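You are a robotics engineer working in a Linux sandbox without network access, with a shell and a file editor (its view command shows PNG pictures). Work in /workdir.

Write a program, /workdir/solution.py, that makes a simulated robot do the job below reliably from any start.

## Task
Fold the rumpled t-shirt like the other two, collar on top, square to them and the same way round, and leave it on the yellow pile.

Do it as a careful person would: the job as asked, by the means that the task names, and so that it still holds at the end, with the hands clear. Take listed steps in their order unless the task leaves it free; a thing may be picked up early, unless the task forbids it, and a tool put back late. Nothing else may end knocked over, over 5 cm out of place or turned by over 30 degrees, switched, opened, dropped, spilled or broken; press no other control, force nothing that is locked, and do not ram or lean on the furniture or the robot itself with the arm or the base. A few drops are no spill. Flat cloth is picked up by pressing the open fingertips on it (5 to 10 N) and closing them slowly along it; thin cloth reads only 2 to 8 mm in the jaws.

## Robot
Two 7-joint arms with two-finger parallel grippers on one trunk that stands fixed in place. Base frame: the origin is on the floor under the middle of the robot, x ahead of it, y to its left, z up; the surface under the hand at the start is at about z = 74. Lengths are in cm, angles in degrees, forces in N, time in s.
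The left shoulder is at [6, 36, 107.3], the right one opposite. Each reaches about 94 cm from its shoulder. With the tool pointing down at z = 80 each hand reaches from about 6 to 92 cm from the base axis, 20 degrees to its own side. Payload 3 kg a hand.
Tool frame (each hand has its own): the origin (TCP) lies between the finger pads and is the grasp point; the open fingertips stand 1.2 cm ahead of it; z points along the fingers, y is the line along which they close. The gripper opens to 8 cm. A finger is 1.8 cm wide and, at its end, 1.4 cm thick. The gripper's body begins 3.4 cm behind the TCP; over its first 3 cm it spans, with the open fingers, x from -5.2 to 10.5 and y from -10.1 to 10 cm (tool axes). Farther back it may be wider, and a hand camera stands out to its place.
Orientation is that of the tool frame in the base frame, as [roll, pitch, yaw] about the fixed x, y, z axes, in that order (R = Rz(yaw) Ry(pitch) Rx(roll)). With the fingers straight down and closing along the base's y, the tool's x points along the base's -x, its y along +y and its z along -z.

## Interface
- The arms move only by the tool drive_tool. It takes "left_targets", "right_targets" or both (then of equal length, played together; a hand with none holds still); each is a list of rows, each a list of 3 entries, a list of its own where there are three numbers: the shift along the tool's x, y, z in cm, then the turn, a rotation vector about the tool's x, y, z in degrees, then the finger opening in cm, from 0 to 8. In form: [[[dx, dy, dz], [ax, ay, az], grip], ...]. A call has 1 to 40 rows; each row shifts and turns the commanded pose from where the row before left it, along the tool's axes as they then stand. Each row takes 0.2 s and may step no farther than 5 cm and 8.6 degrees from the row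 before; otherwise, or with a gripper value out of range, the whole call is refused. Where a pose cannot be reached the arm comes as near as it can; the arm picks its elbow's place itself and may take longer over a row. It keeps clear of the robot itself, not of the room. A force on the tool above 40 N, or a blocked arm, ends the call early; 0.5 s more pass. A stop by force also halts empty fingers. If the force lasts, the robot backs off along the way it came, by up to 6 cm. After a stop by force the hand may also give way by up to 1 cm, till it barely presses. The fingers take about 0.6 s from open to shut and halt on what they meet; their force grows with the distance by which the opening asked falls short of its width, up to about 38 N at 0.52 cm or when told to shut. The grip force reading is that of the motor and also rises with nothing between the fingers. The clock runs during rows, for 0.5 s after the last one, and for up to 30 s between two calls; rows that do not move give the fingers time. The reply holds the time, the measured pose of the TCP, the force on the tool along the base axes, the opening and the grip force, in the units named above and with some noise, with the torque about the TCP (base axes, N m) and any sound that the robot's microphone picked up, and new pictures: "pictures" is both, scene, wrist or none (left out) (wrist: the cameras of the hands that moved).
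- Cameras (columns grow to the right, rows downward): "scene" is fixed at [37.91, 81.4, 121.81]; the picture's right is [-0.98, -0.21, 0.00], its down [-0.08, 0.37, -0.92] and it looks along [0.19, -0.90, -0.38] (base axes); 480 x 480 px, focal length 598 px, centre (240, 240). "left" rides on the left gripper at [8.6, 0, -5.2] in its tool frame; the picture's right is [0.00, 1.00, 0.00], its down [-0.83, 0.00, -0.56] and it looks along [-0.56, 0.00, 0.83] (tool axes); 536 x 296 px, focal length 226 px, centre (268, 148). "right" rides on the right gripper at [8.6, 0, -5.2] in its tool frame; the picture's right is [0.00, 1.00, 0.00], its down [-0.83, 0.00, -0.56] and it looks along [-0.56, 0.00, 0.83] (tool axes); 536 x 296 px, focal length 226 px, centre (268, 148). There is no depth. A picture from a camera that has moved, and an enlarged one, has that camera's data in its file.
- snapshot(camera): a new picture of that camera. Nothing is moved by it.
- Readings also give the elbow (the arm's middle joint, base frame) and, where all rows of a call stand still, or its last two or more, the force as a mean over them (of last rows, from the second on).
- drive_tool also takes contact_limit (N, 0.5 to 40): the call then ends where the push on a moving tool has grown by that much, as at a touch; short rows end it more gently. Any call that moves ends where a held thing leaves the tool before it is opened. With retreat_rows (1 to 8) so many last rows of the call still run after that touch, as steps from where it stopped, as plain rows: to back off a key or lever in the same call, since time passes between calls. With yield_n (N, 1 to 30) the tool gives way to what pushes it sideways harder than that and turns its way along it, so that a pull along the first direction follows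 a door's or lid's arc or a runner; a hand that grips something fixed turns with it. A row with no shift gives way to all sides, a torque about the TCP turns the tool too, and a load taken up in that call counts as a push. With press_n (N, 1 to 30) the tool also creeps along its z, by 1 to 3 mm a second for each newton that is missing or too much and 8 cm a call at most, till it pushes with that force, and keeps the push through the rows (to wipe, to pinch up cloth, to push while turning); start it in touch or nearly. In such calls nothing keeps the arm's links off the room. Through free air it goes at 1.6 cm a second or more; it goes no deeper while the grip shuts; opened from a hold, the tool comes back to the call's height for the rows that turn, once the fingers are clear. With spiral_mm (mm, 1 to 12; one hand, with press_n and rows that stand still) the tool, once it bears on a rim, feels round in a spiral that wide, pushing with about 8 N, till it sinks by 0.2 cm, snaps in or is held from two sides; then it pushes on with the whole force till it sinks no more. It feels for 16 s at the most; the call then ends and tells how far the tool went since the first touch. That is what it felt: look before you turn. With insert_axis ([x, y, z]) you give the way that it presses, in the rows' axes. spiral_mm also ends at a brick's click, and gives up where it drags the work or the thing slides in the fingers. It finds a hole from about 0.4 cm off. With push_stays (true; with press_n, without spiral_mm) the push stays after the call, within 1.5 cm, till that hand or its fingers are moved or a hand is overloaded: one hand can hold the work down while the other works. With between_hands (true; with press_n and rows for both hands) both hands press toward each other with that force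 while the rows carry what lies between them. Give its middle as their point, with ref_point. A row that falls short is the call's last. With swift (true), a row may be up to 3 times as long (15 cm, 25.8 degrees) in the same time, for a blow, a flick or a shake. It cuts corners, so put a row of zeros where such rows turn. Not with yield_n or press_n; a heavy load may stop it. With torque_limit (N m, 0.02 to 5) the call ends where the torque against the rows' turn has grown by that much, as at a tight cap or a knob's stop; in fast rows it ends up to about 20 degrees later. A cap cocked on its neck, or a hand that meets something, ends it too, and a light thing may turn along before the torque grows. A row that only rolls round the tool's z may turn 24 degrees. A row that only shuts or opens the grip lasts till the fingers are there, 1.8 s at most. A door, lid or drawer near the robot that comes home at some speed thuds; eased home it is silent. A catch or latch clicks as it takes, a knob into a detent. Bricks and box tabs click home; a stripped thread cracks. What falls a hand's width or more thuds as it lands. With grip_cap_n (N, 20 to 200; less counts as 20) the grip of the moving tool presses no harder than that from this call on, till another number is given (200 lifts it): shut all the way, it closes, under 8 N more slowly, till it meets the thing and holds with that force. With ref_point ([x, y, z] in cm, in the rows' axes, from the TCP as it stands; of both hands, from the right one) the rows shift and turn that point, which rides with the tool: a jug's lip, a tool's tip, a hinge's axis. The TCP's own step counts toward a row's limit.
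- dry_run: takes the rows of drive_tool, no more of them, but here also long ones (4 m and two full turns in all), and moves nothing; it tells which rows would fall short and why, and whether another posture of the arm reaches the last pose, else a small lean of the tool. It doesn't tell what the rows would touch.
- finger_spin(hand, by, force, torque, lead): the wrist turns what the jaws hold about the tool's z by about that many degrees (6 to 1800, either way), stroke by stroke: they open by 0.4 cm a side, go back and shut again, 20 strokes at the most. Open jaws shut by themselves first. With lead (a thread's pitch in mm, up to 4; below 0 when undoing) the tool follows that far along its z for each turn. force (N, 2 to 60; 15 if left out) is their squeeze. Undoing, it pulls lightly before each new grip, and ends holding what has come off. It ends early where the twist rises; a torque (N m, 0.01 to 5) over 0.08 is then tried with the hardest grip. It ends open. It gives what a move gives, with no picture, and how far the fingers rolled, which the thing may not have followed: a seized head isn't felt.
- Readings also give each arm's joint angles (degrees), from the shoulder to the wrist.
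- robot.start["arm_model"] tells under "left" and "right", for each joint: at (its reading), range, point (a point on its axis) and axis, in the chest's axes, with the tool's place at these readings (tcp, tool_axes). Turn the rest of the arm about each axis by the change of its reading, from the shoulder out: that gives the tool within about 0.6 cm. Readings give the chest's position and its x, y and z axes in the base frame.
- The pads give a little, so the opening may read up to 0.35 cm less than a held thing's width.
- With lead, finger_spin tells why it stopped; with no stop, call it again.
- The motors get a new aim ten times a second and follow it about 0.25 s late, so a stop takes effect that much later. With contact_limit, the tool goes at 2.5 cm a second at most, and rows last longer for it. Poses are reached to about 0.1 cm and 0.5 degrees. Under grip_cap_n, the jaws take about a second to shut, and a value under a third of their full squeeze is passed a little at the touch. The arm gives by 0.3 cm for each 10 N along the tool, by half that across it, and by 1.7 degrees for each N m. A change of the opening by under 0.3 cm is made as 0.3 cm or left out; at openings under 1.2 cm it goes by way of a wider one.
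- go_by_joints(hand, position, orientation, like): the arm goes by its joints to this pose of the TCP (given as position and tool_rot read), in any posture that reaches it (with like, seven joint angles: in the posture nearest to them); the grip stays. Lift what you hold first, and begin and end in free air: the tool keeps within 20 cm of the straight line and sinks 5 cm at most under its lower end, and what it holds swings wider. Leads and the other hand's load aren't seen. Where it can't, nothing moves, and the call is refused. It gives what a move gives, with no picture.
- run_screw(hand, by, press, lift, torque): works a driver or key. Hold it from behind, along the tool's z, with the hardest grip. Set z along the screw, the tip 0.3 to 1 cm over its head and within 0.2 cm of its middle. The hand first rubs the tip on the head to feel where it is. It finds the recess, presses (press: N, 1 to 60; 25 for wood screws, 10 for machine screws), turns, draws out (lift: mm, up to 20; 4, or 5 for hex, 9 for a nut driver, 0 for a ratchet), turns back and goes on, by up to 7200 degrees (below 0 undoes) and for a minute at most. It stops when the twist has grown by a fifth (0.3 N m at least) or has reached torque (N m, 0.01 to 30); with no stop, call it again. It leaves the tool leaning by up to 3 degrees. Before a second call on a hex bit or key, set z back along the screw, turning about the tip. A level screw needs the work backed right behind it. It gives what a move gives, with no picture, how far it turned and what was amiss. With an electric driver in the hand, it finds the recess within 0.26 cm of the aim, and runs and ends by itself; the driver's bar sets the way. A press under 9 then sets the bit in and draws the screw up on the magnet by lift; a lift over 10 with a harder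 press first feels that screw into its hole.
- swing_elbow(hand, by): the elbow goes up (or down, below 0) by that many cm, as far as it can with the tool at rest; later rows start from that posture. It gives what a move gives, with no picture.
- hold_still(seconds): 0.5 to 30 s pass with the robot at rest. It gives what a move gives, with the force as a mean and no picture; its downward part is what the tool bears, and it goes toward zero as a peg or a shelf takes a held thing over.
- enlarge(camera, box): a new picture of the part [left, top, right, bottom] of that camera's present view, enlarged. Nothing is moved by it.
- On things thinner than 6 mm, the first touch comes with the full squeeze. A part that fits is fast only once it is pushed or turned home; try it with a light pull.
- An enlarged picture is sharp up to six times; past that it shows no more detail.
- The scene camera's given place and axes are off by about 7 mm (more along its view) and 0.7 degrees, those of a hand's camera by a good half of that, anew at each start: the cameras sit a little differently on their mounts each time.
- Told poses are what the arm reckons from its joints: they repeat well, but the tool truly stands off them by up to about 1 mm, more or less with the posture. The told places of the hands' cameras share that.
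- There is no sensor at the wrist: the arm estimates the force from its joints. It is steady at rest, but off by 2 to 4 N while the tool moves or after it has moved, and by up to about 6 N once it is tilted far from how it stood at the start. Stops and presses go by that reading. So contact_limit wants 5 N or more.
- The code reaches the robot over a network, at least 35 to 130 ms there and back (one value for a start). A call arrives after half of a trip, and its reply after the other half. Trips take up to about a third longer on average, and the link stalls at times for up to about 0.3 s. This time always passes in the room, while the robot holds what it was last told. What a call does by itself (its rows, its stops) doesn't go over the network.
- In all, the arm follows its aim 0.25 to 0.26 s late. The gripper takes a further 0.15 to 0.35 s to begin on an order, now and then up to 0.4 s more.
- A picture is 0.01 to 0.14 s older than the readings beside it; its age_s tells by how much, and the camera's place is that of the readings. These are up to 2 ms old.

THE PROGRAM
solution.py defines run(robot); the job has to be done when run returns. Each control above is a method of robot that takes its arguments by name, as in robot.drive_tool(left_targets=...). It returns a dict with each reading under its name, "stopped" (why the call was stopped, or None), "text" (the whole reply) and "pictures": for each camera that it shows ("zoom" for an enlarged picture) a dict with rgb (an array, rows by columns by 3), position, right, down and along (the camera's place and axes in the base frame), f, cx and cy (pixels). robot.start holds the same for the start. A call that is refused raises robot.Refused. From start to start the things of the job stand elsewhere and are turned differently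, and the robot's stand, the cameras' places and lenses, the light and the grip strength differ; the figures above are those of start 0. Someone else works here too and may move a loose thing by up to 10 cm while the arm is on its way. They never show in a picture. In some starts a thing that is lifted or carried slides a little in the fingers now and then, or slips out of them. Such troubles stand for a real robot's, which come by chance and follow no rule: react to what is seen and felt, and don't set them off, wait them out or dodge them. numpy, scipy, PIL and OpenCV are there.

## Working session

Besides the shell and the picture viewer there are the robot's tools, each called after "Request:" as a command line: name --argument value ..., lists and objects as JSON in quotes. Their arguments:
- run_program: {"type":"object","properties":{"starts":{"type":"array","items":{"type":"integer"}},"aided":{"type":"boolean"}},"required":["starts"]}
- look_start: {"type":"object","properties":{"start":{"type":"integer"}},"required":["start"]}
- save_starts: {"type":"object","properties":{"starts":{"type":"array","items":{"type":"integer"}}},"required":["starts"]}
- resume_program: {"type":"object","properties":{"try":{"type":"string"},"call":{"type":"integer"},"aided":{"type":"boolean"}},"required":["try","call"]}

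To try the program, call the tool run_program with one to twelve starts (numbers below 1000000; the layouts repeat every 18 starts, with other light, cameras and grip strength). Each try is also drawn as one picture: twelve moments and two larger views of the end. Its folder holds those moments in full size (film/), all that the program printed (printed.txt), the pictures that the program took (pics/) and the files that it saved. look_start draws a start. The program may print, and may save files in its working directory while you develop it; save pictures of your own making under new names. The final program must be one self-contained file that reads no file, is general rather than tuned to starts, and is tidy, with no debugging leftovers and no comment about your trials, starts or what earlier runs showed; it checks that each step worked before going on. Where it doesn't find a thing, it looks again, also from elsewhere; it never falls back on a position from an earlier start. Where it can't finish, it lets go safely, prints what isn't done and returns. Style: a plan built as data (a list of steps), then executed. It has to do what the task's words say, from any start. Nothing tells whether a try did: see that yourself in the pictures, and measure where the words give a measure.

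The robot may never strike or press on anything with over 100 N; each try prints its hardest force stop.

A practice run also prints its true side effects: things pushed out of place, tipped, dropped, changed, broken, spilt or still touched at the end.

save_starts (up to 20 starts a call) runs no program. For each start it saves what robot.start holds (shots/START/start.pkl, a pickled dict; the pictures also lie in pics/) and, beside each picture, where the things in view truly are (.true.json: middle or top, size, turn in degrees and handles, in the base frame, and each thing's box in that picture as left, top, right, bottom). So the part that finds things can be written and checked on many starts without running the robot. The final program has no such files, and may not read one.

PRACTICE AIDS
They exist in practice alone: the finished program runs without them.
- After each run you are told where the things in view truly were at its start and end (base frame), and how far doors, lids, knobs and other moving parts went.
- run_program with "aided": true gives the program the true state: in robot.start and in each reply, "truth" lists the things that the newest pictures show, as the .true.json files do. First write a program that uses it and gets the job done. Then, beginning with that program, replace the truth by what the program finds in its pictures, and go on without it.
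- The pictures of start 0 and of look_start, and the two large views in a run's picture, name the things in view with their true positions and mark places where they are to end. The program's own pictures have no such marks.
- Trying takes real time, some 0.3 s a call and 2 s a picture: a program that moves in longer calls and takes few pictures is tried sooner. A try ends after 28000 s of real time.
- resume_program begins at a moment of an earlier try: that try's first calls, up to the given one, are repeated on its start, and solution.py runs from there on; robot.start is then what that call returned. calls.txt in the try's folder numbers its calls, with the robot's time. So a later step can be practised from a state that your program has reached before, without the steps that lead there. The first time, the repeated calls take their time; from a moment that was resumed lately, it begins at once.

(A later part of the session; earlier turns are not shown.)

View /workdir/view/m.png

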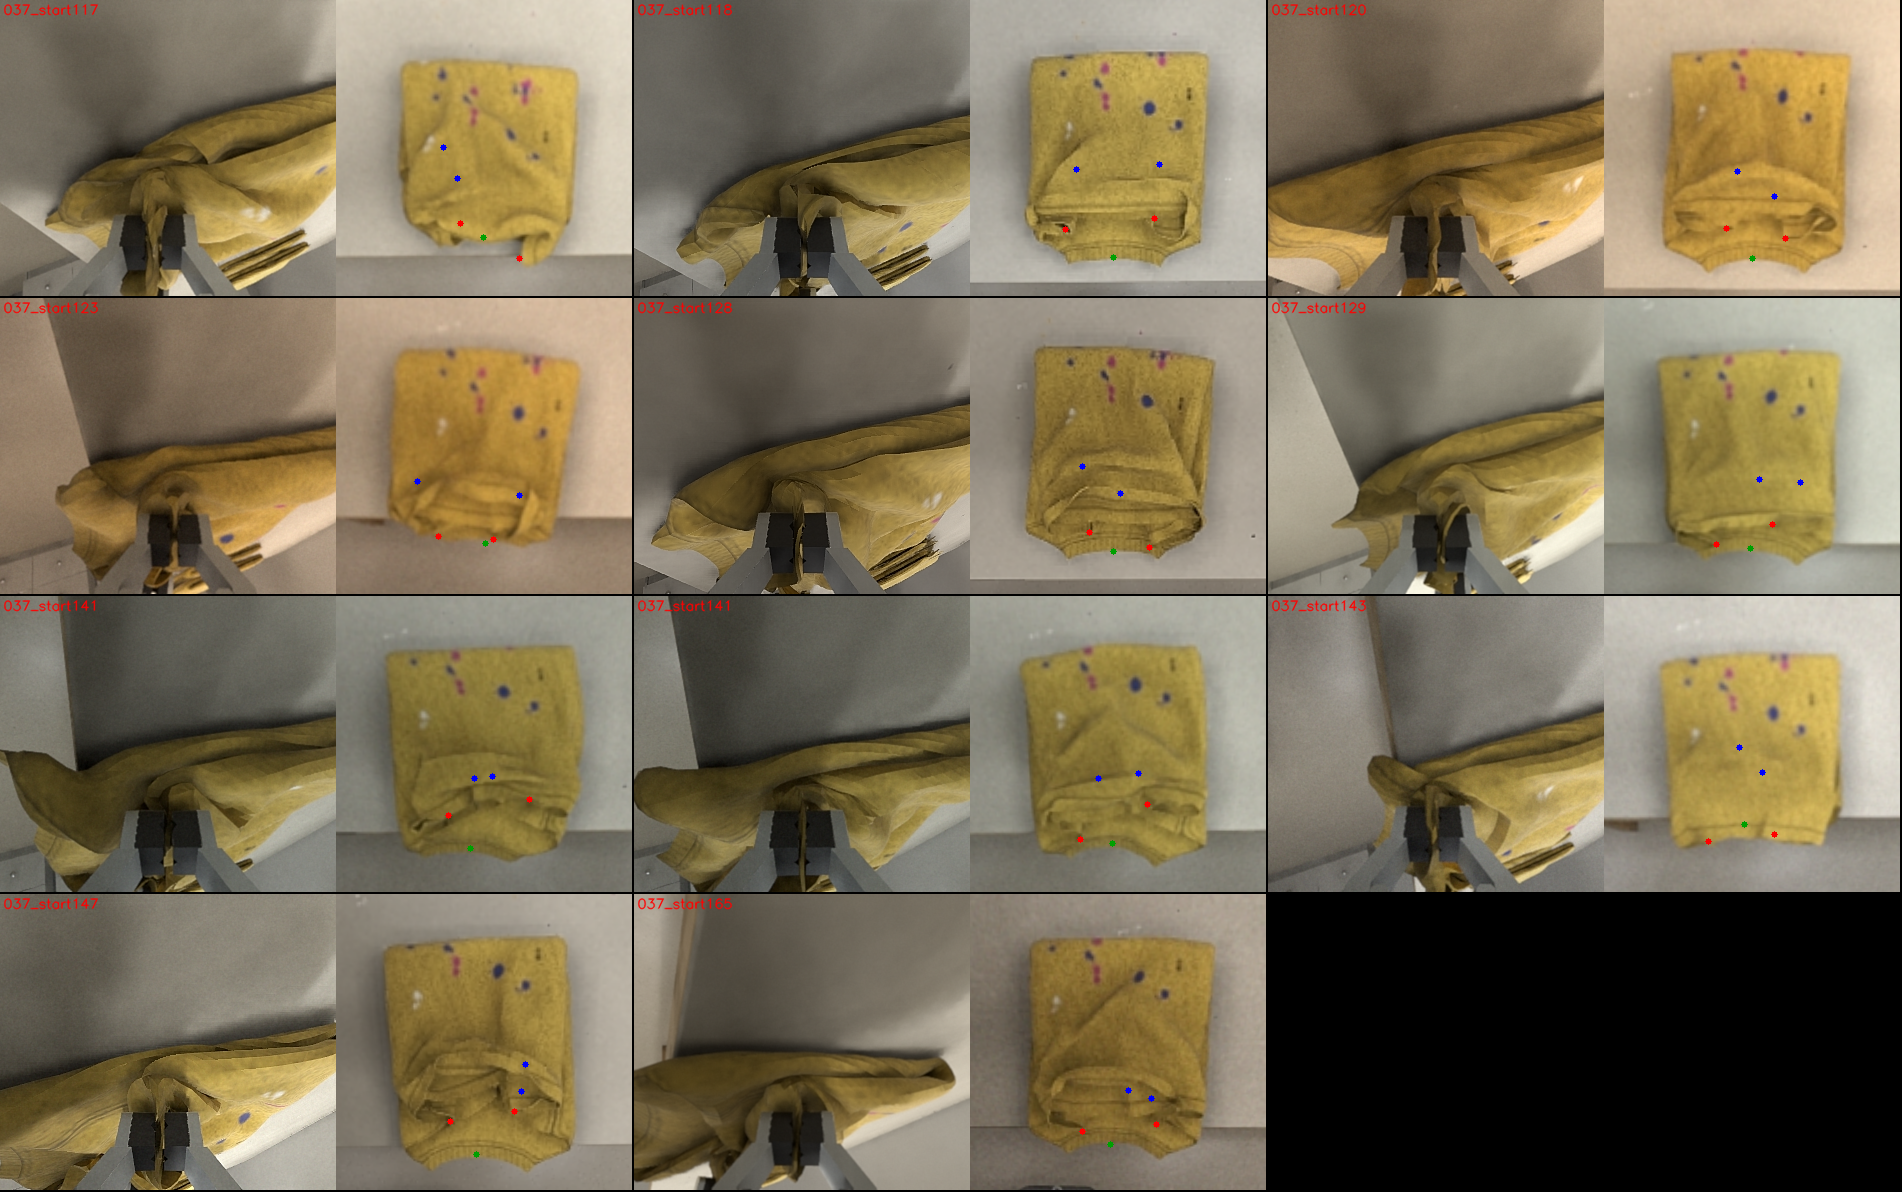

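```bash
cd /workdir && wc -l src/*.py && cat src/a_motion.py
```

```text
  250 src/a_motion.py
  195 src/b_vision.py
  173 src/b_wshape.py
   83 src/b_xholds.py
  702 src/c_job.py
 1403 total
"""Fold a rumpled t-shirt and lay it on the pile of folded ones.  Lengths in cm, angles in degrees."""
import itertools

import cv2
import numpy as np
from scipy import ndimage, optimize
from scipy.spatial.transform import Rotation

HANDS = ("left", "right")
SIDE = {"left": 1, "right": -1}
OTHER = {"left": "right", "right": "left"}
TABLE = 74.0        # height of the table top
FINGERTIP = 1.22    # from the grasp point to the ends of the fingers
OPEN = 8.0
HELD = 0.08         # jaws that read more than this have cloth between them
ARM_LENGTH = 71.0   # shoulder to wrist, with the elbow still a little bent
ARM_FOLDED = 26.0   # the same with the elbow nearly shut


class Setback(Exception):
    """A step did not work out and is to be tried again."""


class OutOfReach(Setback):
    """An arm did not get to a pose, though nothing was in its way."""


class Undone(Setback):
    """The shirt does not lie as a step needs it, so earlier steps are to be repeated."""


# ---------------------------------------------------------------- geometry

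def vec(*values):
    return np.hstack(values).astype(float)


def norm(v):
    return float(np.linalg.norm(v))


def unit(v):
    return np.asarray(v, float) / max(norm(v), 1e-9)


def heading(angle):
    return vec(np.cos(np.radians(angle)), np.sin(np.radians(angle)))


def bearing(v):
    return float(np.degrees(np.arctan2(v[1], v[0])))


def across(v):
    return vec(-v[1], v[0])


def wrap(angle):
    return (angle + 180) % 360 - 180


class Frame:
    """Plane coordinates: along a direction, and to the left of it."""

    def __init__(self, origin, angle):
        self.origin, self.angle = vec(origin), angle
        self.axes = np.array([heading(angle), heading(angle + 90)])

    def world(self, points):
        return self.origin + np.asarray(points, float) @ self.axes

    def local(self, points):
        return (np.asarray(points, float) - self.origin) @ self.axes.T


def about_z(angle):
    return Rotation.from_euler("z", angle, degrees=True)


def tool(yaw=0.0, tilt=0.0, roll=0.0):
    """Fingers down, camera looking toward yaw; tilt swings the fingers that way, roll to the left of it."""
    return Rotation.from_euler("ZYX", [yaw, -tilt, roll], degrees=True) * Rotation.from_euler("y", 180, degrees=True)


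def shoulder(hand):
    return vec(6, 36 * SIDE[hand], 107.3)


def stretch(hand, position, rotation):
    """Distance from the shoulder to the wrist at a pose of the tool."""
    axis = rotation.apply([0, 0, 1])
    arm = position - 20.7 * axis - shoulder(hand)
    along = arm @ axis
    return float(np.hypot(along, norm(arm - along * axis) - 8.8))


def yaw_of(hand, position, rotation):
    """The yaw of a pose, counted the way round that the wrist can turn."""
    middle = easy_yaw(hand, position)
    return middle + wrap(bearing(rotation.apply([0, 1, 0])) - 90 - middle)


def easy_yaw(hand, position):
    """The yaw at which the wrist is in the middle of its range."""
    return bearing(position[:2] - shoulder(hand)[:2]) - 45 * SIDE[hand]


def reaching(hand, position, rotation):
    """The rotation, leant away from the shoulder or toward it as far as it takes to reach the position."""
    axis = vec(-across(unit(position[:2] - shoulder(hand)[:2])), 0)
    for lean in np.arange(0, 62, 2) * np.sign(stretch(hand, position, rotation) - ARM_FOLDED):
        leant = Rotation.from_rotvec(axis * lean, degrees=True) * rotation
        if ARM_FOLDED <= stretch(hand, position, leant) <= ARM_LENGTH:
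            break
    return leant


def fingers_at(point, height, rotation):
    """The pose that has the ends of the fingers at that height over a point of the table."""
    return vec(point, TABLE + height) - rotation.apply([0, 0, FINGERTIP]), rotation


def carrying(hand, point, yaw, height, lean=(0, 0)):
    """A pose for moving held cloth; the fingers lean so many degrees along x and y, and more if the reach needs it."""
    rotation = Rotation.from_rotvec(-vec(across(lean), 0), degrees=True) * tool(yaw)
    return fingers_at(point, height, reaching(hand, vec(point, TABLE + max(height, 6) + FINGERTIP), rotation))


def pinching(hand, point, yaw, least=0):
    """The rotation for a pinch, which keeps the ends of both fingers level, and by how much it falls short."""
    away = heading(yaw) @ (point - shoulder(hand)[:2]) > 0
    for tilt in range(least, 25, 3) if away else range(least, -34, -3):
        rotation = tool(yaw, tilt)
        short = stretch(hand, *fingers_at(point, 0, rotation)) - ARM_LENGTH
        if short < 0:
            break
    return rotation, short if abs(wrap(yaw - easy_yaw(hand, point))) < 155 else 99.0


# ---------------------------------------------------------------- arms

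class Arms:
    """Moves the hands through way points (position, rotation, opening); None keeps a value."""

    def __init__(self, robot):
        self.robot = robot
        self.state = dict(robot.start)
        self.opening = {h: 0.0 if self.width(h) < 1.5 else min(OPEN, round(self.width(h), 1)) for h in HANDS}

    def position(self, hand):
        return vec(self.state[hand + "_position"])

    def rotation(self, hand):
        return Rotation.from_euler("xyz", self.state[hand + "_tool_rot"], degrees=True)

    def fingertips(self, hand):
        return self.position(hand) + self.rotation(hand).apply([0, 0, FINGERTIP])

    def width(self, hand):
        return self.state[hand + "_grip_width"]

    def holds(self, hand):
        return HELD < self.width(hand) < 3.0

    def call(self, control, **arguments):
        try:
            reply = getattr(self.robot, control)(**arguments)
        except self.robot.Refused as refusal:
            raise Setback(f"{control} was refused: {refusal}")
        self.state.update(reply)
        return reply

    def move(self, speed=24.0, spin=42.0, options=None, **paths):
        """Plays paths of equally many way points together; returns why the move stopped, if it did."""
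        paths = {h: p if isinstance(p, list) else [p] for h, p in paths.items()}
        now = {h: (self.position(h), self.rotation(h), self.opening[h]) for h in paths}
        rows = {h: [] for h in paths}
        for points in zip(*paths.values()):
            goal = {}
            for h, point in zip(paths, points):
                point = tuple(point) + (None,) * (3 - len(point))
                goal[h] = tuple(old if new is None else new for old, new in zip(now[h], point))
            swing = {h: yaw_of(h, *goal[h][:2]) - yaw_of(h, *now[h][:2]) for h in paths}
            rest = {h: (now[h][1].inv() * about_z(-swing[h]) * goal[h][1]).as_rotvec(degrees=True) for h in paths}
            seconds = max(max(norm(goal[h][0] - now[h][0]) / speed, (abs(swing[h]) + norm(rest[h])) / spin) for h in paths)
            count = max(1, int(np.ceil(seconds / 0.2 - 1e-6)))
            for h in paths:
                frames = [about_z(swing[h] * t) * now[h][1] * Rotation.from_rotvec(rest[h] * t, degrees=True)
                          for t in np.linspace(0, 1, count + 1)]
                for frame, following in zip(frames, frames[1:]):
                    shift = frame.inv().apply(goal[h][0] - now[h][0]) / count
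                    turn = (frame.inv() * following).as_rotvec(degrees=True)
                    rows[h].append([shift.tolist(), turn.tolist(), float(goal[h][2])])
            now = goal
        options = dict(options or {})
        if speed > 24.9 or spin > 42.9:
            options["swift"] = True
        for h in paths:
            self.opening[h] = now[h][2]
        for first in range(0, len(next(iter(rows.values()))), 40):
            reply = self.call("drive_tool", **{h + "_targets": rows[h][first:first + 40] for h in rows}, **options)
            if reply["stopped"]:
                return reply["stopped"]
        if "press_n" not in options and any(norm(self.position(h) - now[h][0]) > 2.0 for h in paths):
            return "out of reach"
        return None

    def go(self, **arguments):
        """A move that has to arrive."""
        stopped = self.move(**arguments)
        if stopped:
            raise Setback("a move did not arrive: " + stopped)

    def travel(self, **paths):
        """A quick move through free air; arms that get in each other's way take turns."""
        stopped = self.move(speed=50.0, spin=100.0, **paths)
        waiting = list(paths) * 2 if stopped and "force" not in stopped else []
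        while waiting and stopped:
            hand = waiting.pop(0)
            goal = paths[hand][-1] if isinstance(paths[hand], list) else paths[hand]
            if not self.move(speed=24.0, spin=42.0, **{hand: goal}):
                paths.pop(hand)
                waiting = [h for h in waiting if h != hand]
                stopped = stopped if paths else None
        if stopped:
            raise (OutOfReach if "reach" in stopped else Setback)("a move did not arrive: " + stopped)

    def swivel(self, hand):
        """How far the elbow has wandered sideways; an arm that stretches from there may run into a joint's end."""
        _, lift, twist = np.radians(self.state[hand + "_joint angles"][:3])
        return abs(32 * np.sin(lift) * np.sin(twist))

    def raise_elbows(self):
        for hand in HANDS:
            if self.swivel(hand) > 5:
                self.call("swing_elbow", hand=hand, by=15)

    def go_by_joints(self, hand, position, rotation):
        """Takes an empty hand to a pose, with its arm in an easy posture."""
        like = [SIDE[hand] * bearing((position - shoulder(hand)) * (1, -1, 1)), 0, 0, 110, 0, 80, 20]
        self.call("go_by_joints", hand=hand, position=position.tolist(), orientation=rotation.as_euler("xyz", degrees=True).tolist(), like=like)

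    def unwind(self):
        for hand in HANDS:
            if self.swivel(hand) > 3 or abs(self.state[hand + "_joint angles"][2]) > 30:
                self.go_by_joints(hand, self.position(hand), self.rotation(hand))

    def look(self, hand):
        return View(self.call("snapshot", camera=hand)["pictures"][hand])
```

```bash
cd /workdir && sed -n 1,420p src/c_job.py
```

```text
# ---------------------------------------------------------------- the job

PILE_TOP = 4.2    # height of the pile
SPLAY = 9         # hands that work close together lean apart by this angle
WIDE_SPLAY = 15   # the same where the arms come close as well
DIAGONAL = 48.4   # a shirt that hangs longer than this is held by a hem corner and a cuff
CORNER = 2.0      # the shirt is held this far from its sides
BULGE = 0.65      # a fold stands out this far beyond its line
HIGH_REACH = 88.5  # from a shoulder to the leaning fingers, at the height of the shoulder
LOW_REACH = 86.0   # the same just over the pile


class Job:
    def __init__(self, robot):
        self.arms = Arms(robot)
        self.pile = self.pile_size = self.pile_home = None
        self.was_over_pile = False

    # ---- looking

    def table_view(self, view, height, cell=0.2, around=None, radius=16):
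        """A picture as a map of the table: grid, colours, cloth, and the cells of the table top that are in view."""
        low, high = vec(self.near - 3, self.right + 1), vec(self.near + 68, self.left + 3)
        if around is not None:
            low, high = np.maximum(low, around - radius), np.minimum(high, around + radius)
        grid = Grid(low, high, cell)
        rgb, seen = view.rectify(grid.xy, TABLE + height)
        seen &= (grid.xy[..., 0] > self.near + 0.5) & (grid.xy[..., 1] < self.left - 0.5)
        return grid, rgb, cloth_mask(rgb, seen), seen

    def shirt_in(self, view, height=0.5, **where):
        """The cloth in a picture that is not the pile."""
        grid, rgb, cloth, seen = self.table_view(view, height, **where)
        pile = self.pile.world(corners(self.pile_size + 2.5))
        shade = [view.origin[:2] + (pile - view.origin[:2]) * (view.origin[2] - TABLE - height) / (view.origin[2] - TABLE - z)
                 for z in (0, PILE_TOP)]
        seen &= ~grid.fill(cv2.convexHull(np.float32(np.vstack(shade)))[:, 0])
        blobs = grid.blobs(cloth & seen)
        if not blobs:
            raise Undone("the shirt is not in view")
        return Sight(view, grid, rgb, blobs[0], seen)

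    def pile_distance(self, points):
        return (np.abs(self.pile.local(points)) - self.pile_size / 2).max(-1)

    def survey(self):
        """Finds the edges of the table, the pile and the shirt, from further places if one of them does not show."""
        if self.pile_is_away():
            self.slide_pile(self.pile_home, 30)
        for x, y in ((42, 25), (38, 42), (47, 14)):
            self.withdraw({h: (vec(x, y * SIDE[h], TABLE + 50), tool(0, -18), OPEN) for h in HANDS})
            views = [self.arms.look(h) for h in HANDS]
            if not self.pile:
                self.near, self.right, self.left = table_edges(views)
            (grid, _, left, seen_left), (_, _, right, seen_right) = (self.table_view(view, 3.0, 0.3) for view in views)
            cloth = np.where(seen_left & ((grid.xy[..., 1] > 0) | ~seen_right), left, right)
            bare = self.tell_pile([grid.xy[blob] for blob in grid.blobs(cloth, 200)], grid.cell)
            loose = grid.blobs(cloth & (self.pile_distance(grid.xy) > 3), 80) if self.pile else []
            if loose:
                break
        if not self.pile or not (loose or self.was_over_pile):
            raise Setback("the shirt and the pile were not both seen")
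        self.middle = grid.xy[loose[0]].mean(0) if loose else self.pile.origin
        edge = self.pile.world(corners(self.pile_size))[:, 1]
        self.away = 1 if min(self.left, 45) - edge.max() > edge.min() - max(self.right, -45) else -1
        self.free = (edge.max(), self.left) if self.away > 0 else (self.right, edge.min())
        if loose and bare:
            self.find_pile()
        self.bench = min((Frame((x, y), 180) for x in np.arange(self.near + 33, self.near + 48) for y in np.arange(*self.free)),
                         key=self.awkwardness)
        log("survey", self.near, self.right, self.left, self.pile.origin, self.pile.angle, self.pile_size, self.middle, "bench", self.bench.origin)  #D

    def tell_pile(self, pieces, cell):
        """Takes a square piece of cloth for the pile, near its former place if it had one; returns whether there is one."""
        for points in pieces:
            frame, size = rectangle(points)
            known = self.pile and norm(frame.origin - self.pile.origin) < 15 and np.abs(size - self.pile_size).max() < 2.5
            if len(points) * cell ** 2 > 0.87 * np.prod(size) and (known or not self.pile):
                self.pile, self.pile_size = frame, size
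                return True
        return False

    def look_at_pile(self, height, beside=0):
        """A close picture of the pile, and the places that it covers at that height."""
        view = self.look_down("right" if self.pile.origin[1] < 0 else "left", self.pile.origin + vec(0, beside), 32)
        grid, _, cloth, _ = self.table_view(view, height, 0.15, self.pile.origin, 28)
        log("PILE #%d" % _N[0])  #D
        pieces = [grid.xy[blob] for blob in grid.blobs(cloth, 150)]
        if not pieces:
            raise Undone("the pile is not where it was")
        return view, min(pieces, key=lambda points: norm(points.mean(0) - self.pile.origin))

    def find_pile(self):
        """Measures the bare pile; the x of its frame points to the collar."""
        for beside in (0, 0, 6, -6):
            view, points = self.look_at_pile(3.0, beside)
            frame, size = rectangle(points)
            moved, self.pile = norm(frame.origin - self.pile.origin), frame
            for end in (frame, Frame(frame.origin, wrap(frame.angle + 180))):
                collar = find_collar([view], end, 3.2)
                if collar is not None and moved < 4 and np.abs(size - self.pile_size).max() < 2.5:
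                    self.pile, self.pile_size, self.collar = end, size, collar
                    log("pile", end.origin, end.angle, size, collar)  #D
                    return
        raise Undone("the collar of the pile was not seen")

    def awkwardness(self, frame):
        """How badly a place of the flat shirt suits the table, the pile and the reach of the arms."""
        rim = frame.world(densely(PATTERN, 4))
        faults = [0.6 * (self.near + 2 - rim[:, 0].min()), rim[:, 1].max() + 2 - self.left, self.right + 2 - rim[:, 1].min(),
                  4 - self.pile_distance(rim).min()]
        faults += [norm(frame.world((u, v * SIDE[h])) - shoulder(h)[:2]) - reach for h in HANDS for u, v, reach in ((2.5, -7, 80.0), (31, 23, 81))]
        return np.sum(np.maximum(faults, 0) ** 2) + 0.1 * norm(frame.origin - vec(74, 0))

    def spot(self, margin):
        """The y nearest to the robot's middle that has this much free table on both sides."""
        low, high = self.free[0] + margin, self.free[1] - margin
        return float(np.clip(0, low, high)) if low < high else (low + high) / 2

    def aside(self, hand):
        """A way point out of the other hand's way."""
        return vec(61, self.spot(20) + 40 * SIDE[hand], TABLE + 21), tool(), OPEN

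    def withdraw(self, goals):
        """Draws the empty hands apart, back and up, and then to {hand: way point}."""
        arms, paths = self.arms, {}
        for hand, goal in goals.items():
            x, y, z = arms.position(hand)
            clear = vec(np.clip(x - 3, 45, 58), y + 10 * SIDE[hand], max(z, TABLE + 22))
            paths[hand] = [(clear, reaching(hand, clear, arms.rotation(hand)), OPEN), goal] if z < TABLE + 30 else [(None,), goal]
        try:
            arms.travel(**paths)
        except OutOfReach:
            if min(arms.position(h)[2] for h in goals) < TABLE + 15:
                raise
            for hand, (position, rotation, opening) in goals.items():
                arms.go_by_joints(hand, position, rotation)
                arms.go(**{hand: (None, None, opening)})
        arms.unwind()

    def look_down(self, hand, point, height):
        """Takes a picture from over a point of the table."""
        place = vec(min(point[0] - 8, self.near + 18, 52), point[1], TABLE + height)
        self.withdraw({hand: (place, reaching(hand, place, tool(0, -16)), OPEN), OTHER[hand]: self.aside(OTHER[hand])})
        return self.arms.look(hand)

    def overview(self, thickness=0.5, height=47):
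        """Looks at the shirt with the hand on whose side it lies."""
        sight = self.shirt_in(self.look_down("left" if self.middle[1] > -5 else "right", self.middle, height), thickness)
        self.middle = sight.points.mean(0)
        log("SHOW #%d" % _N[0], self.arms.state["clock"]); save(self, "job%03d" % _N[0])  #D
        return sight

    # ---- holding

    @staticmethod
    def over(grips, opening, heights):
        """Way points for the open fingers at some heights over {hand: (point, yaw)}."""
        paths = {}
        close = len(grips) == 2 and norm(grips["left"][0] - grips["right"][0]) < 20
        for hand, (point, yaw) in grips.items():
            rotation, short = pinching(hand, point, yaw, SPLAY * close)
            if short > 0.8:
                raise Undone("the shirt lies out of reach")
            paths[hand] = [(*fingers_at(point, height, rotation), opening) for height in heights]
        return paths

    def pinch(self, grips, height=1.5):
        """Pinches the cloth at {hand: (point, yaw)}."""
        self.arms.travel(**self.over(grips, JAWS, height + vec(13, 5, 0)))
        self.close_on_cloth({h: vec(0, 0) for h in grips}, JAWS, height)
        self.tighten(*grips)

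    def aim(self, hand, point, way, yaw):
        """A grip on an edge, twisted as far as the reach needs it."""
        twist = min((0, 10, -10, 20, -20, 30, -30), key=lambda twist: max(0, pinching(hand, point + way, yaw + twist)[1]))
        return point, heading(bearing(way) + twist), yaw + twist

    @staticmethod
    def shortfall(grips):
        return max(pinching(hand, point + way, yaw)[1] for hand, (point, way, yaw) in grips.items())

    def pinch_edges(self, grips, bite, opening=4.0, height=1.5, corner=False, dip=False, spare=0):
        """Pinches up that much cloth at {hand: (point of an edge, way into the cloth, yaw)}, and a spare length more
        if the reach needs it; returns where the cloth is held."""
        arms, edges = self.arms, {}

        def inside(grips, depth):
            more = np.clip(self.shortfall(grips), 0, spare)
            return {h: (point + (depth + more) * way, yaw) for h, (point, way, yaw) in grips.items()}

        arms.travel(**self.over(inside(grips, bite - opening / 2), opening, height + vec(14, 6, 1)))
        for hand, (point, way, yaw) in grips.items():
            view = arms.look(hand)
            log("PEEK #%d" % _N[0], hand)  #D
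            if corner:
                inward = heading(yaw)
                point = edge_near(view, point + 3 * way - CORNER * inward, inward) - 3 * way + CORNER * inward
            edges[hand] = edge_near(view, point, way), way, yaw
        log("edge shift", [edges[h][0] - grips[h][0] for h in grips], "short", self.shortfall(edges))  #D
        arms.go(**self.over(inside(edges, bite - opening / 2), opening, [height]))
        self.close_on_cloth({h: grips[h][1] for h in grips}, opening, height, dip)
        return {h: point for h, (point, _) in inside(edges, bite).items()}

    def close_on_cloth(self, ways, opening, height, dip=False):
        """Presses the open fingers on the cloth and shuts them slowly.  The finger that a hand's way points to stays put;
        the other one dips to the table if it is to catch a thick edge."""
        arms = self.arms
        for hand in ways:
            below = arms.position(hand) - vec(0, 0, height + 1.0)
            if not arms.move(speed=2.5, options={"contact_limit": 5}, **{hand: (below,)}):
                raise Setback("the fingers met nothing")
        note(self, "touch")  #D
        widths = np.r_[opening, np.linspace(opening, 1.2, 5)[1:], 0, 0, 0]
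        paths = {}
        for hand, way in ways.items():
            position, rotation = arms.position(hand), arms.rotation(hand)
            ends = position + rotation.apply([[0.9, 0, FINGERTIP], [-0.9, 0, FINGERTIP]])
            clear = ends[:, 2].min() - TABLE - 0.14
            spare = (ARM_LENGTH + 0.8 - stretch(hand, position, rotation)) / 21
            slope = max(0, min((clear - 0.25) / (opening + 1.4), 0.15, spare)) * dip
            rotation = Rotation.from_rotvec(-vec(across(way), 0) * slope) * rotation
            press = position + vec(-way * slope * FINGERTIP, -min(0.2, clear) - slope * opening / 2)
            follow = press + np.outer(opening - np.r_[opening, widths[:-1]], vec(way, slope)) / 2
            sway = rotation.apply([0.06, 0, 0])
            paths[hand] = [(follow[i] + sway * (-1) ** i, rotation, width) for i, width in enumerate(widths)]
            paths[hand].append((follow[-1] + vec(0, 0, 1.5),))
        arms.go(spin=25.0, **paths)
        self.check_hold(*ways)

    def tighten(self, *hands):
        """Shuts again the fingers that came to rest with little force."""
        for least in (10, 5):
            loose = [h for h in hands if self.arms.state[h + "_finger_force"] < least]
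            if loose:
                self.arms.go(**{h: [(None, None, self.arms.width(h) + 0.01), (None, None, 0.0)] for h in loose})
                self.check_hold(*hands)

    def check_hold(self, *hands):
        note(self, "hold")  #D
        for hand in hands:
            if not self.arms.holds(hand):
                raise Setback(f"the {hand} hand does not hold the shirt")

    def let_go(self, *hands, opening=4.0, sweep=(0, 0), lean=0):
        """Opens the fingers, wipes the pleat that they held over to one side and lifts them.
        If the hands lean to that side meanwhile, a held edge falls that way."""
        arms = self.arms
        upright = {h: arms.rotation(h) for h in hands}
        if lean:
            turn = Rotation.from_rotvec(vec(across(unit(sweep)), 0) * lean, degrees=True)
            arms.move(**{h: fingers_at(arms.fingertips(h)[:2], arms.fingertips(h)[2] - TABLE, turn * upright[h]) for h in hands})
            peek(self, "half1", "left")  #D
        arms.go(**{h: (None, None, opening) for h in hands})
        paths = {h: [] for h in hands}
        for hand in hands:
            for rise, rotation in ((0, arms.rotation(hand)), (4.5, arms.rotation(hand)), (9, upright[hand])):
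                place = arms.position(hand) + vec(sweep, rise)
                paths[hand].append((place, reaching(hand, place, rotation)))
        arms.move(**paths)

    def put_down(self):
        """Leaves whatever the hands hold on the table and lifts them off it."""
        arms = self.arms
        holders = {h: arms.position(h) for h in HANDS if arms.holds(h)}
        if holders and max(position[2] for position in holders.values()) > TABLE + 12:
            for hand in set(HANDS) - set(holders):
                arms.move(**{hand: [(arms.position(hand) + vec(0, 5 * SIDE[hand], 5), None, 5.0), self.aside(hand)]})
            self.middle = vec(self.near + 22, self.spot(25))
            shift = self.middle - np.mean(list(holders.values()), 0)[:2]
            arms.move(**{h: [(vec(position[:2] + shift, z),) for z in (np.clip(position[2], TABLE + 15, TABLE + 32), TABLE + 10)]
                         for h, position in holders.items()})
        for hand in HANDS:
            arms.move(**{hand: (arms.position(hand) + vec(0, 0, 0.5),)})
        arms.move(**{h: (None, None, 5.0) for h in HANDS})
        for hand in HANDS:
            if arms.position(hand)[2] < TABLE + 15:
                arms.move(**{hand: (arms.position(hand) + vec(-2, 0, 10),)})

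    # ---- spreading the shirt

    def spread(self):
        """Hangs the shirt from one lowest point after another, till it has two opposite ends, and draws it on to the table."""
        holder = self.pick_up()
        for turn in range(5):
            length = self.take_lowest_point(holder, 7.0 if turn else 0.3)
            if turn == 4 or (turn and length > DIAGONAL):
                break
            self.arms.go(**{holder: (None, None, OPEN)})
            self.arms.travel(**{holder: (self.arms.position(holder) + vec(0, 8 * SIDE[holder], 10),)})
            holder = OTHER[holder]
        self.lay_out(length - 1.5)

    def pick_up(self):
        """Pinches the shirt well inside its outline, or lifts it off the pile; returns the hand that did."""
        hand = "left" if self.middle[1] > -12 else "right"
        on_pile = self.pile_distance(self.middle) < 0
        if on_pile:
            point, height = self.middle, PILE_TOP + 6.0
        else:
            sight = self.shirt_in(self.look_down(hand, self.middle, 34), 2.0)
            log("SHOW #%d" % _N[0], "pick")  #D
            self.middle = sight.points.mean(0)
            inner = sight.grid.xy[sight.depths > min(3.5, sight.depths.max() - 0.3)]
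            point, height = inner[np.argmin(np.linalg.norm(inner - shoulder(hand)[:2], axis=1))], 4.0
        self.pinch({hand: (point, bearing(point - shoulder(hand)[:2]))}, height)
        if self.pile_distance(point) < 15:
            self.arms.go(**{hand: carrying(hand, point, bearing(point - shoulder(hand)[:2]), 30)})
        return hand

    def take_lowest_point(self, holder, margin):
        """Hangs the shirt from one hand, lays its lowest part out and pinches a corner of that; returns its length."""
        arms, picker, side = self.arms, OTHER[holder], SIDE[holder]
        spot = vec(max(self.near + 13, 46), np.clip(self.spot(17), self.right + 32, self.left - 32))
        top = vec(max(self.near + 9, 46), spot[1] + 6 * side, TABLE + 53)
        facing = tool(-90 * side)
        watch = (vec(spot[0] - 4, spot[1] - 38 * side, TABLE + 24), tool(80 * side, 28), OPEN)
        rise = vec(arms.position(holder)[:2] * 0.6 + top[:2] * 0.4, max(TABLE + 24, arms.position(holder)[2]))
        arms.go(speed=40.0, spin=90.0, **{holder: [(rise,), (top, reaching(holder, top, facing))],
                                          picker: [(watch[0], None, OPEN), watch]})
        self.middle = spot
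        arms.call("hold_still", seconds=0.5)
        self.check_hold(holder)
        length = hanging_length(arms.look(picker), arms.position(holder))
        log("length", length)  #D
        touch = vec(spot, TABLE + length + 0.5)
        end = touch + vec(0, 29 * side, -min(24, length - 5))
        over = (vec(spot[0], spot[1] - 8 * side, TABLE + 20), tool(90 * side), OPEN)
        arms.go(spin=60.0, **{holder: [(touch, reaching(holder, touch, facing)), (end, facing)], picker: [(None,), over]})
        self.check_hold(holder)
        sight = self.shirt_in(arms.look(picker), around=spot + vec(0, 6 * side), radius=22)
        log("LOW #%d" % _N[0])  #D
        tip, inward = tip_of(sight, vec(0, -side), margin)
        self.pinch({picker: (tip + 2.7 * inward, 90 * side + np.clip(wrap(bearing(inward) - 90 * side), -35, 35))})
        return length

    def lay_out(self, span, drop=30):
        """Holds the shirt taut between the hands and draws it on to the table."""
        arms = self.arms
        middle = self.spot(span / 2 + 3)
        last = min(self.near + drop + 6, 78)

        def both(*stations):
            return {h: [carrying(h, vec(x, middle + SIDE[h] * gap / 2), -90 * SIDE[h], height) for x, height, gap in stations]
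                    for h in HANDS}

        x = np.mean([arms.position(h)[0] for h in HANDS])
        arms.go(spin=60.0, **both((min(x, self.near + 22), drop - 5, span - 10), (max(last - drop - 4, 40), drop + 4, span)))
        self.check_hold(*HANDS)
        arms.go(**both((max(last - drop - 4, 36), drop - 3, span), (last - 6, 4, span), (last, 1.5, span - 1)))
        self.middle = vec(last - 14, middle)
        self.check_hold(*HANDS)
        self.let_go(*HANDS)

    # ---- laying the shirt flat

    def lay_flat(self):
        """Lays the shirt out anew from the best holds that it offers, till it lies face down with the hem ahead."""
        by_hem_in_a_row = 0
        for _ in range(7):
            sight = self.overview()
            hem = find_hem(sight)
            face_up = hem and is_face_up(sight, hem)
            log("shape hem", hem and hem.frame.origin, hem and hem.frame.angle, "up", face_up)  #D
            if face_up is False and self.lies_ready(sight, hem):
                return
            if self.arms.state["clock"] > PAR["until"]: raise Undone("time")  #D
            holds, turn = choose_holds(sight, hem if by_hem_in_a_row < 2 else None, face_up)
            by_hem_in_a_row = by_hem_in_a_row + 1 if holds.up[0] < 0 else 0
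            self.lay(holds, turn)
        raise Undone("the shirt does not lie flat")

    def lies_ready(self, sight, hem):
        """Whether the shirt lies flat and within reach; its frame runs from the middle of the hem to that of the collar."""
        flat = fit_shape(sight, [vec(hem.frame.origin, hem.frame.angle)])
        if abs(wrap(flat.frame.angle - 180)) > 12 or norm(flat.frame.origin - self.bench.origin) > 6 or not is_flat(sight, flat):
            return False
        tips = collar_tips(sight.view, flat.frame)
        spread = 7.5 < tips[0, 1] - tips[1, 1] < 11.0
        overhangs = flat.frame.world(NAPE)[0] < self.near - 1
        self.sight, self.shirt = sight, Frame(flat.frame.origin, flat.frame.angle + spread * bearing(tips.mean(0)))
        ends = self.corner_grips(Frame(self.shirt.origin, self.shirt.angle - 180), self.pile_size[1])
        log("ready?", flat.frame.origin - self.bench.origin, wrap(self.shirt.angle - 180), "tips", tips[:, 1], "neck", [self.shirt.local(t["neck"][:2]) for t in self.arms.state.get("truth") or [] if "neck" in t], "short", [pinching(h, point + way, yaw)[1] for h, (point, way, yaw) in ends.items()])  #D
        return (spread or overhangs) and self.shortfall(ends) < 0.2

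    def laying_frame(self, holds, turn):
        """Where to lay the shirt: origin at its trailing end, x the way it is drawn.  If it is to lie crosswise,
        one end comes in front of the robot, where either hand can take either corner."""
        x = max(self.near + 18, 48)
        if turn:
            way = 1 if sum(self.free) > 0 else -1
            first, last = np.sort(way * vec(self.free))
            return Frame((x, way * max(first + 6, min(-8, last - 47))), 90 * way)
        if holds.up[0] < 0:
            return Frame(self.bench.world((PATTERN[:, 0].max(), 0)), 0)
        if holds.up[0] > 0:
            return Frame((max(self.near + 5, 39), self.bench.origin[1]), 0)
        ends = np.sort(PATTERN[:, 0] * holds.sideways[0])[[0, -1]]
        y = np.clip(-6 * holds.sideways[0], self.free[0] + 4 - ends[0], self.free[1] - 4 - ends[1])
        return Frame((x - PATTERN[:, 1].max(), y), 0)

    def lay(self, holds, turn):
        """Hangs the shirt from two holds and draws it on to the table, ahead or, after a quarter turn, sideways."""
        arms, up, frame = self.arms, holds.up, self.laying_frame(holds, turn)
        log("lay", up, holds.points, holds.places, holds.yaws, "turn", holds.turn, "to", frame.origin, frame.angle)  #D
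        beside = {h: holds.points[h] @ holds.sideways + 1.5 * SIDE[h] for h in HANDS}
        if up[0] < 0:
            self.pinch_edges({h: (holds.places[h] - HEM_HOLD[0] * holds.ways[h], holds.ways[h], holds.yaws[h]) for h in HANDS}, 2.8, corner=True)
            self.tighten(*HANDS)
            beside = {h: SIDE[h] * min(HEM_HOLD[1] + 0.8, (beside["left"] - beside["right"]) / 2 + 1.0) for h in HANDS}
        else:
            self.pinch({h: (holds.places[h], holds.yaws[h]) for h in HANDS})
        facing, mirror = -frame.angle, -1 if turn else 1
        drops = {h: (HEM_HOLD if up[0] < 0 else holds.points[h]) @ up - (PATTERN @ up).min() - 1.6 for h in HANDS}
        tracks = [(drops[h] + along, mirror * beside[h]) for h in HANDS for along in range(-12, 5, 2)]
        while self.pile_distance(frame.world(tracks)).min() < 5:
            frame.origin[1] += 0.5 * self.away

        def place(hand, along):
```

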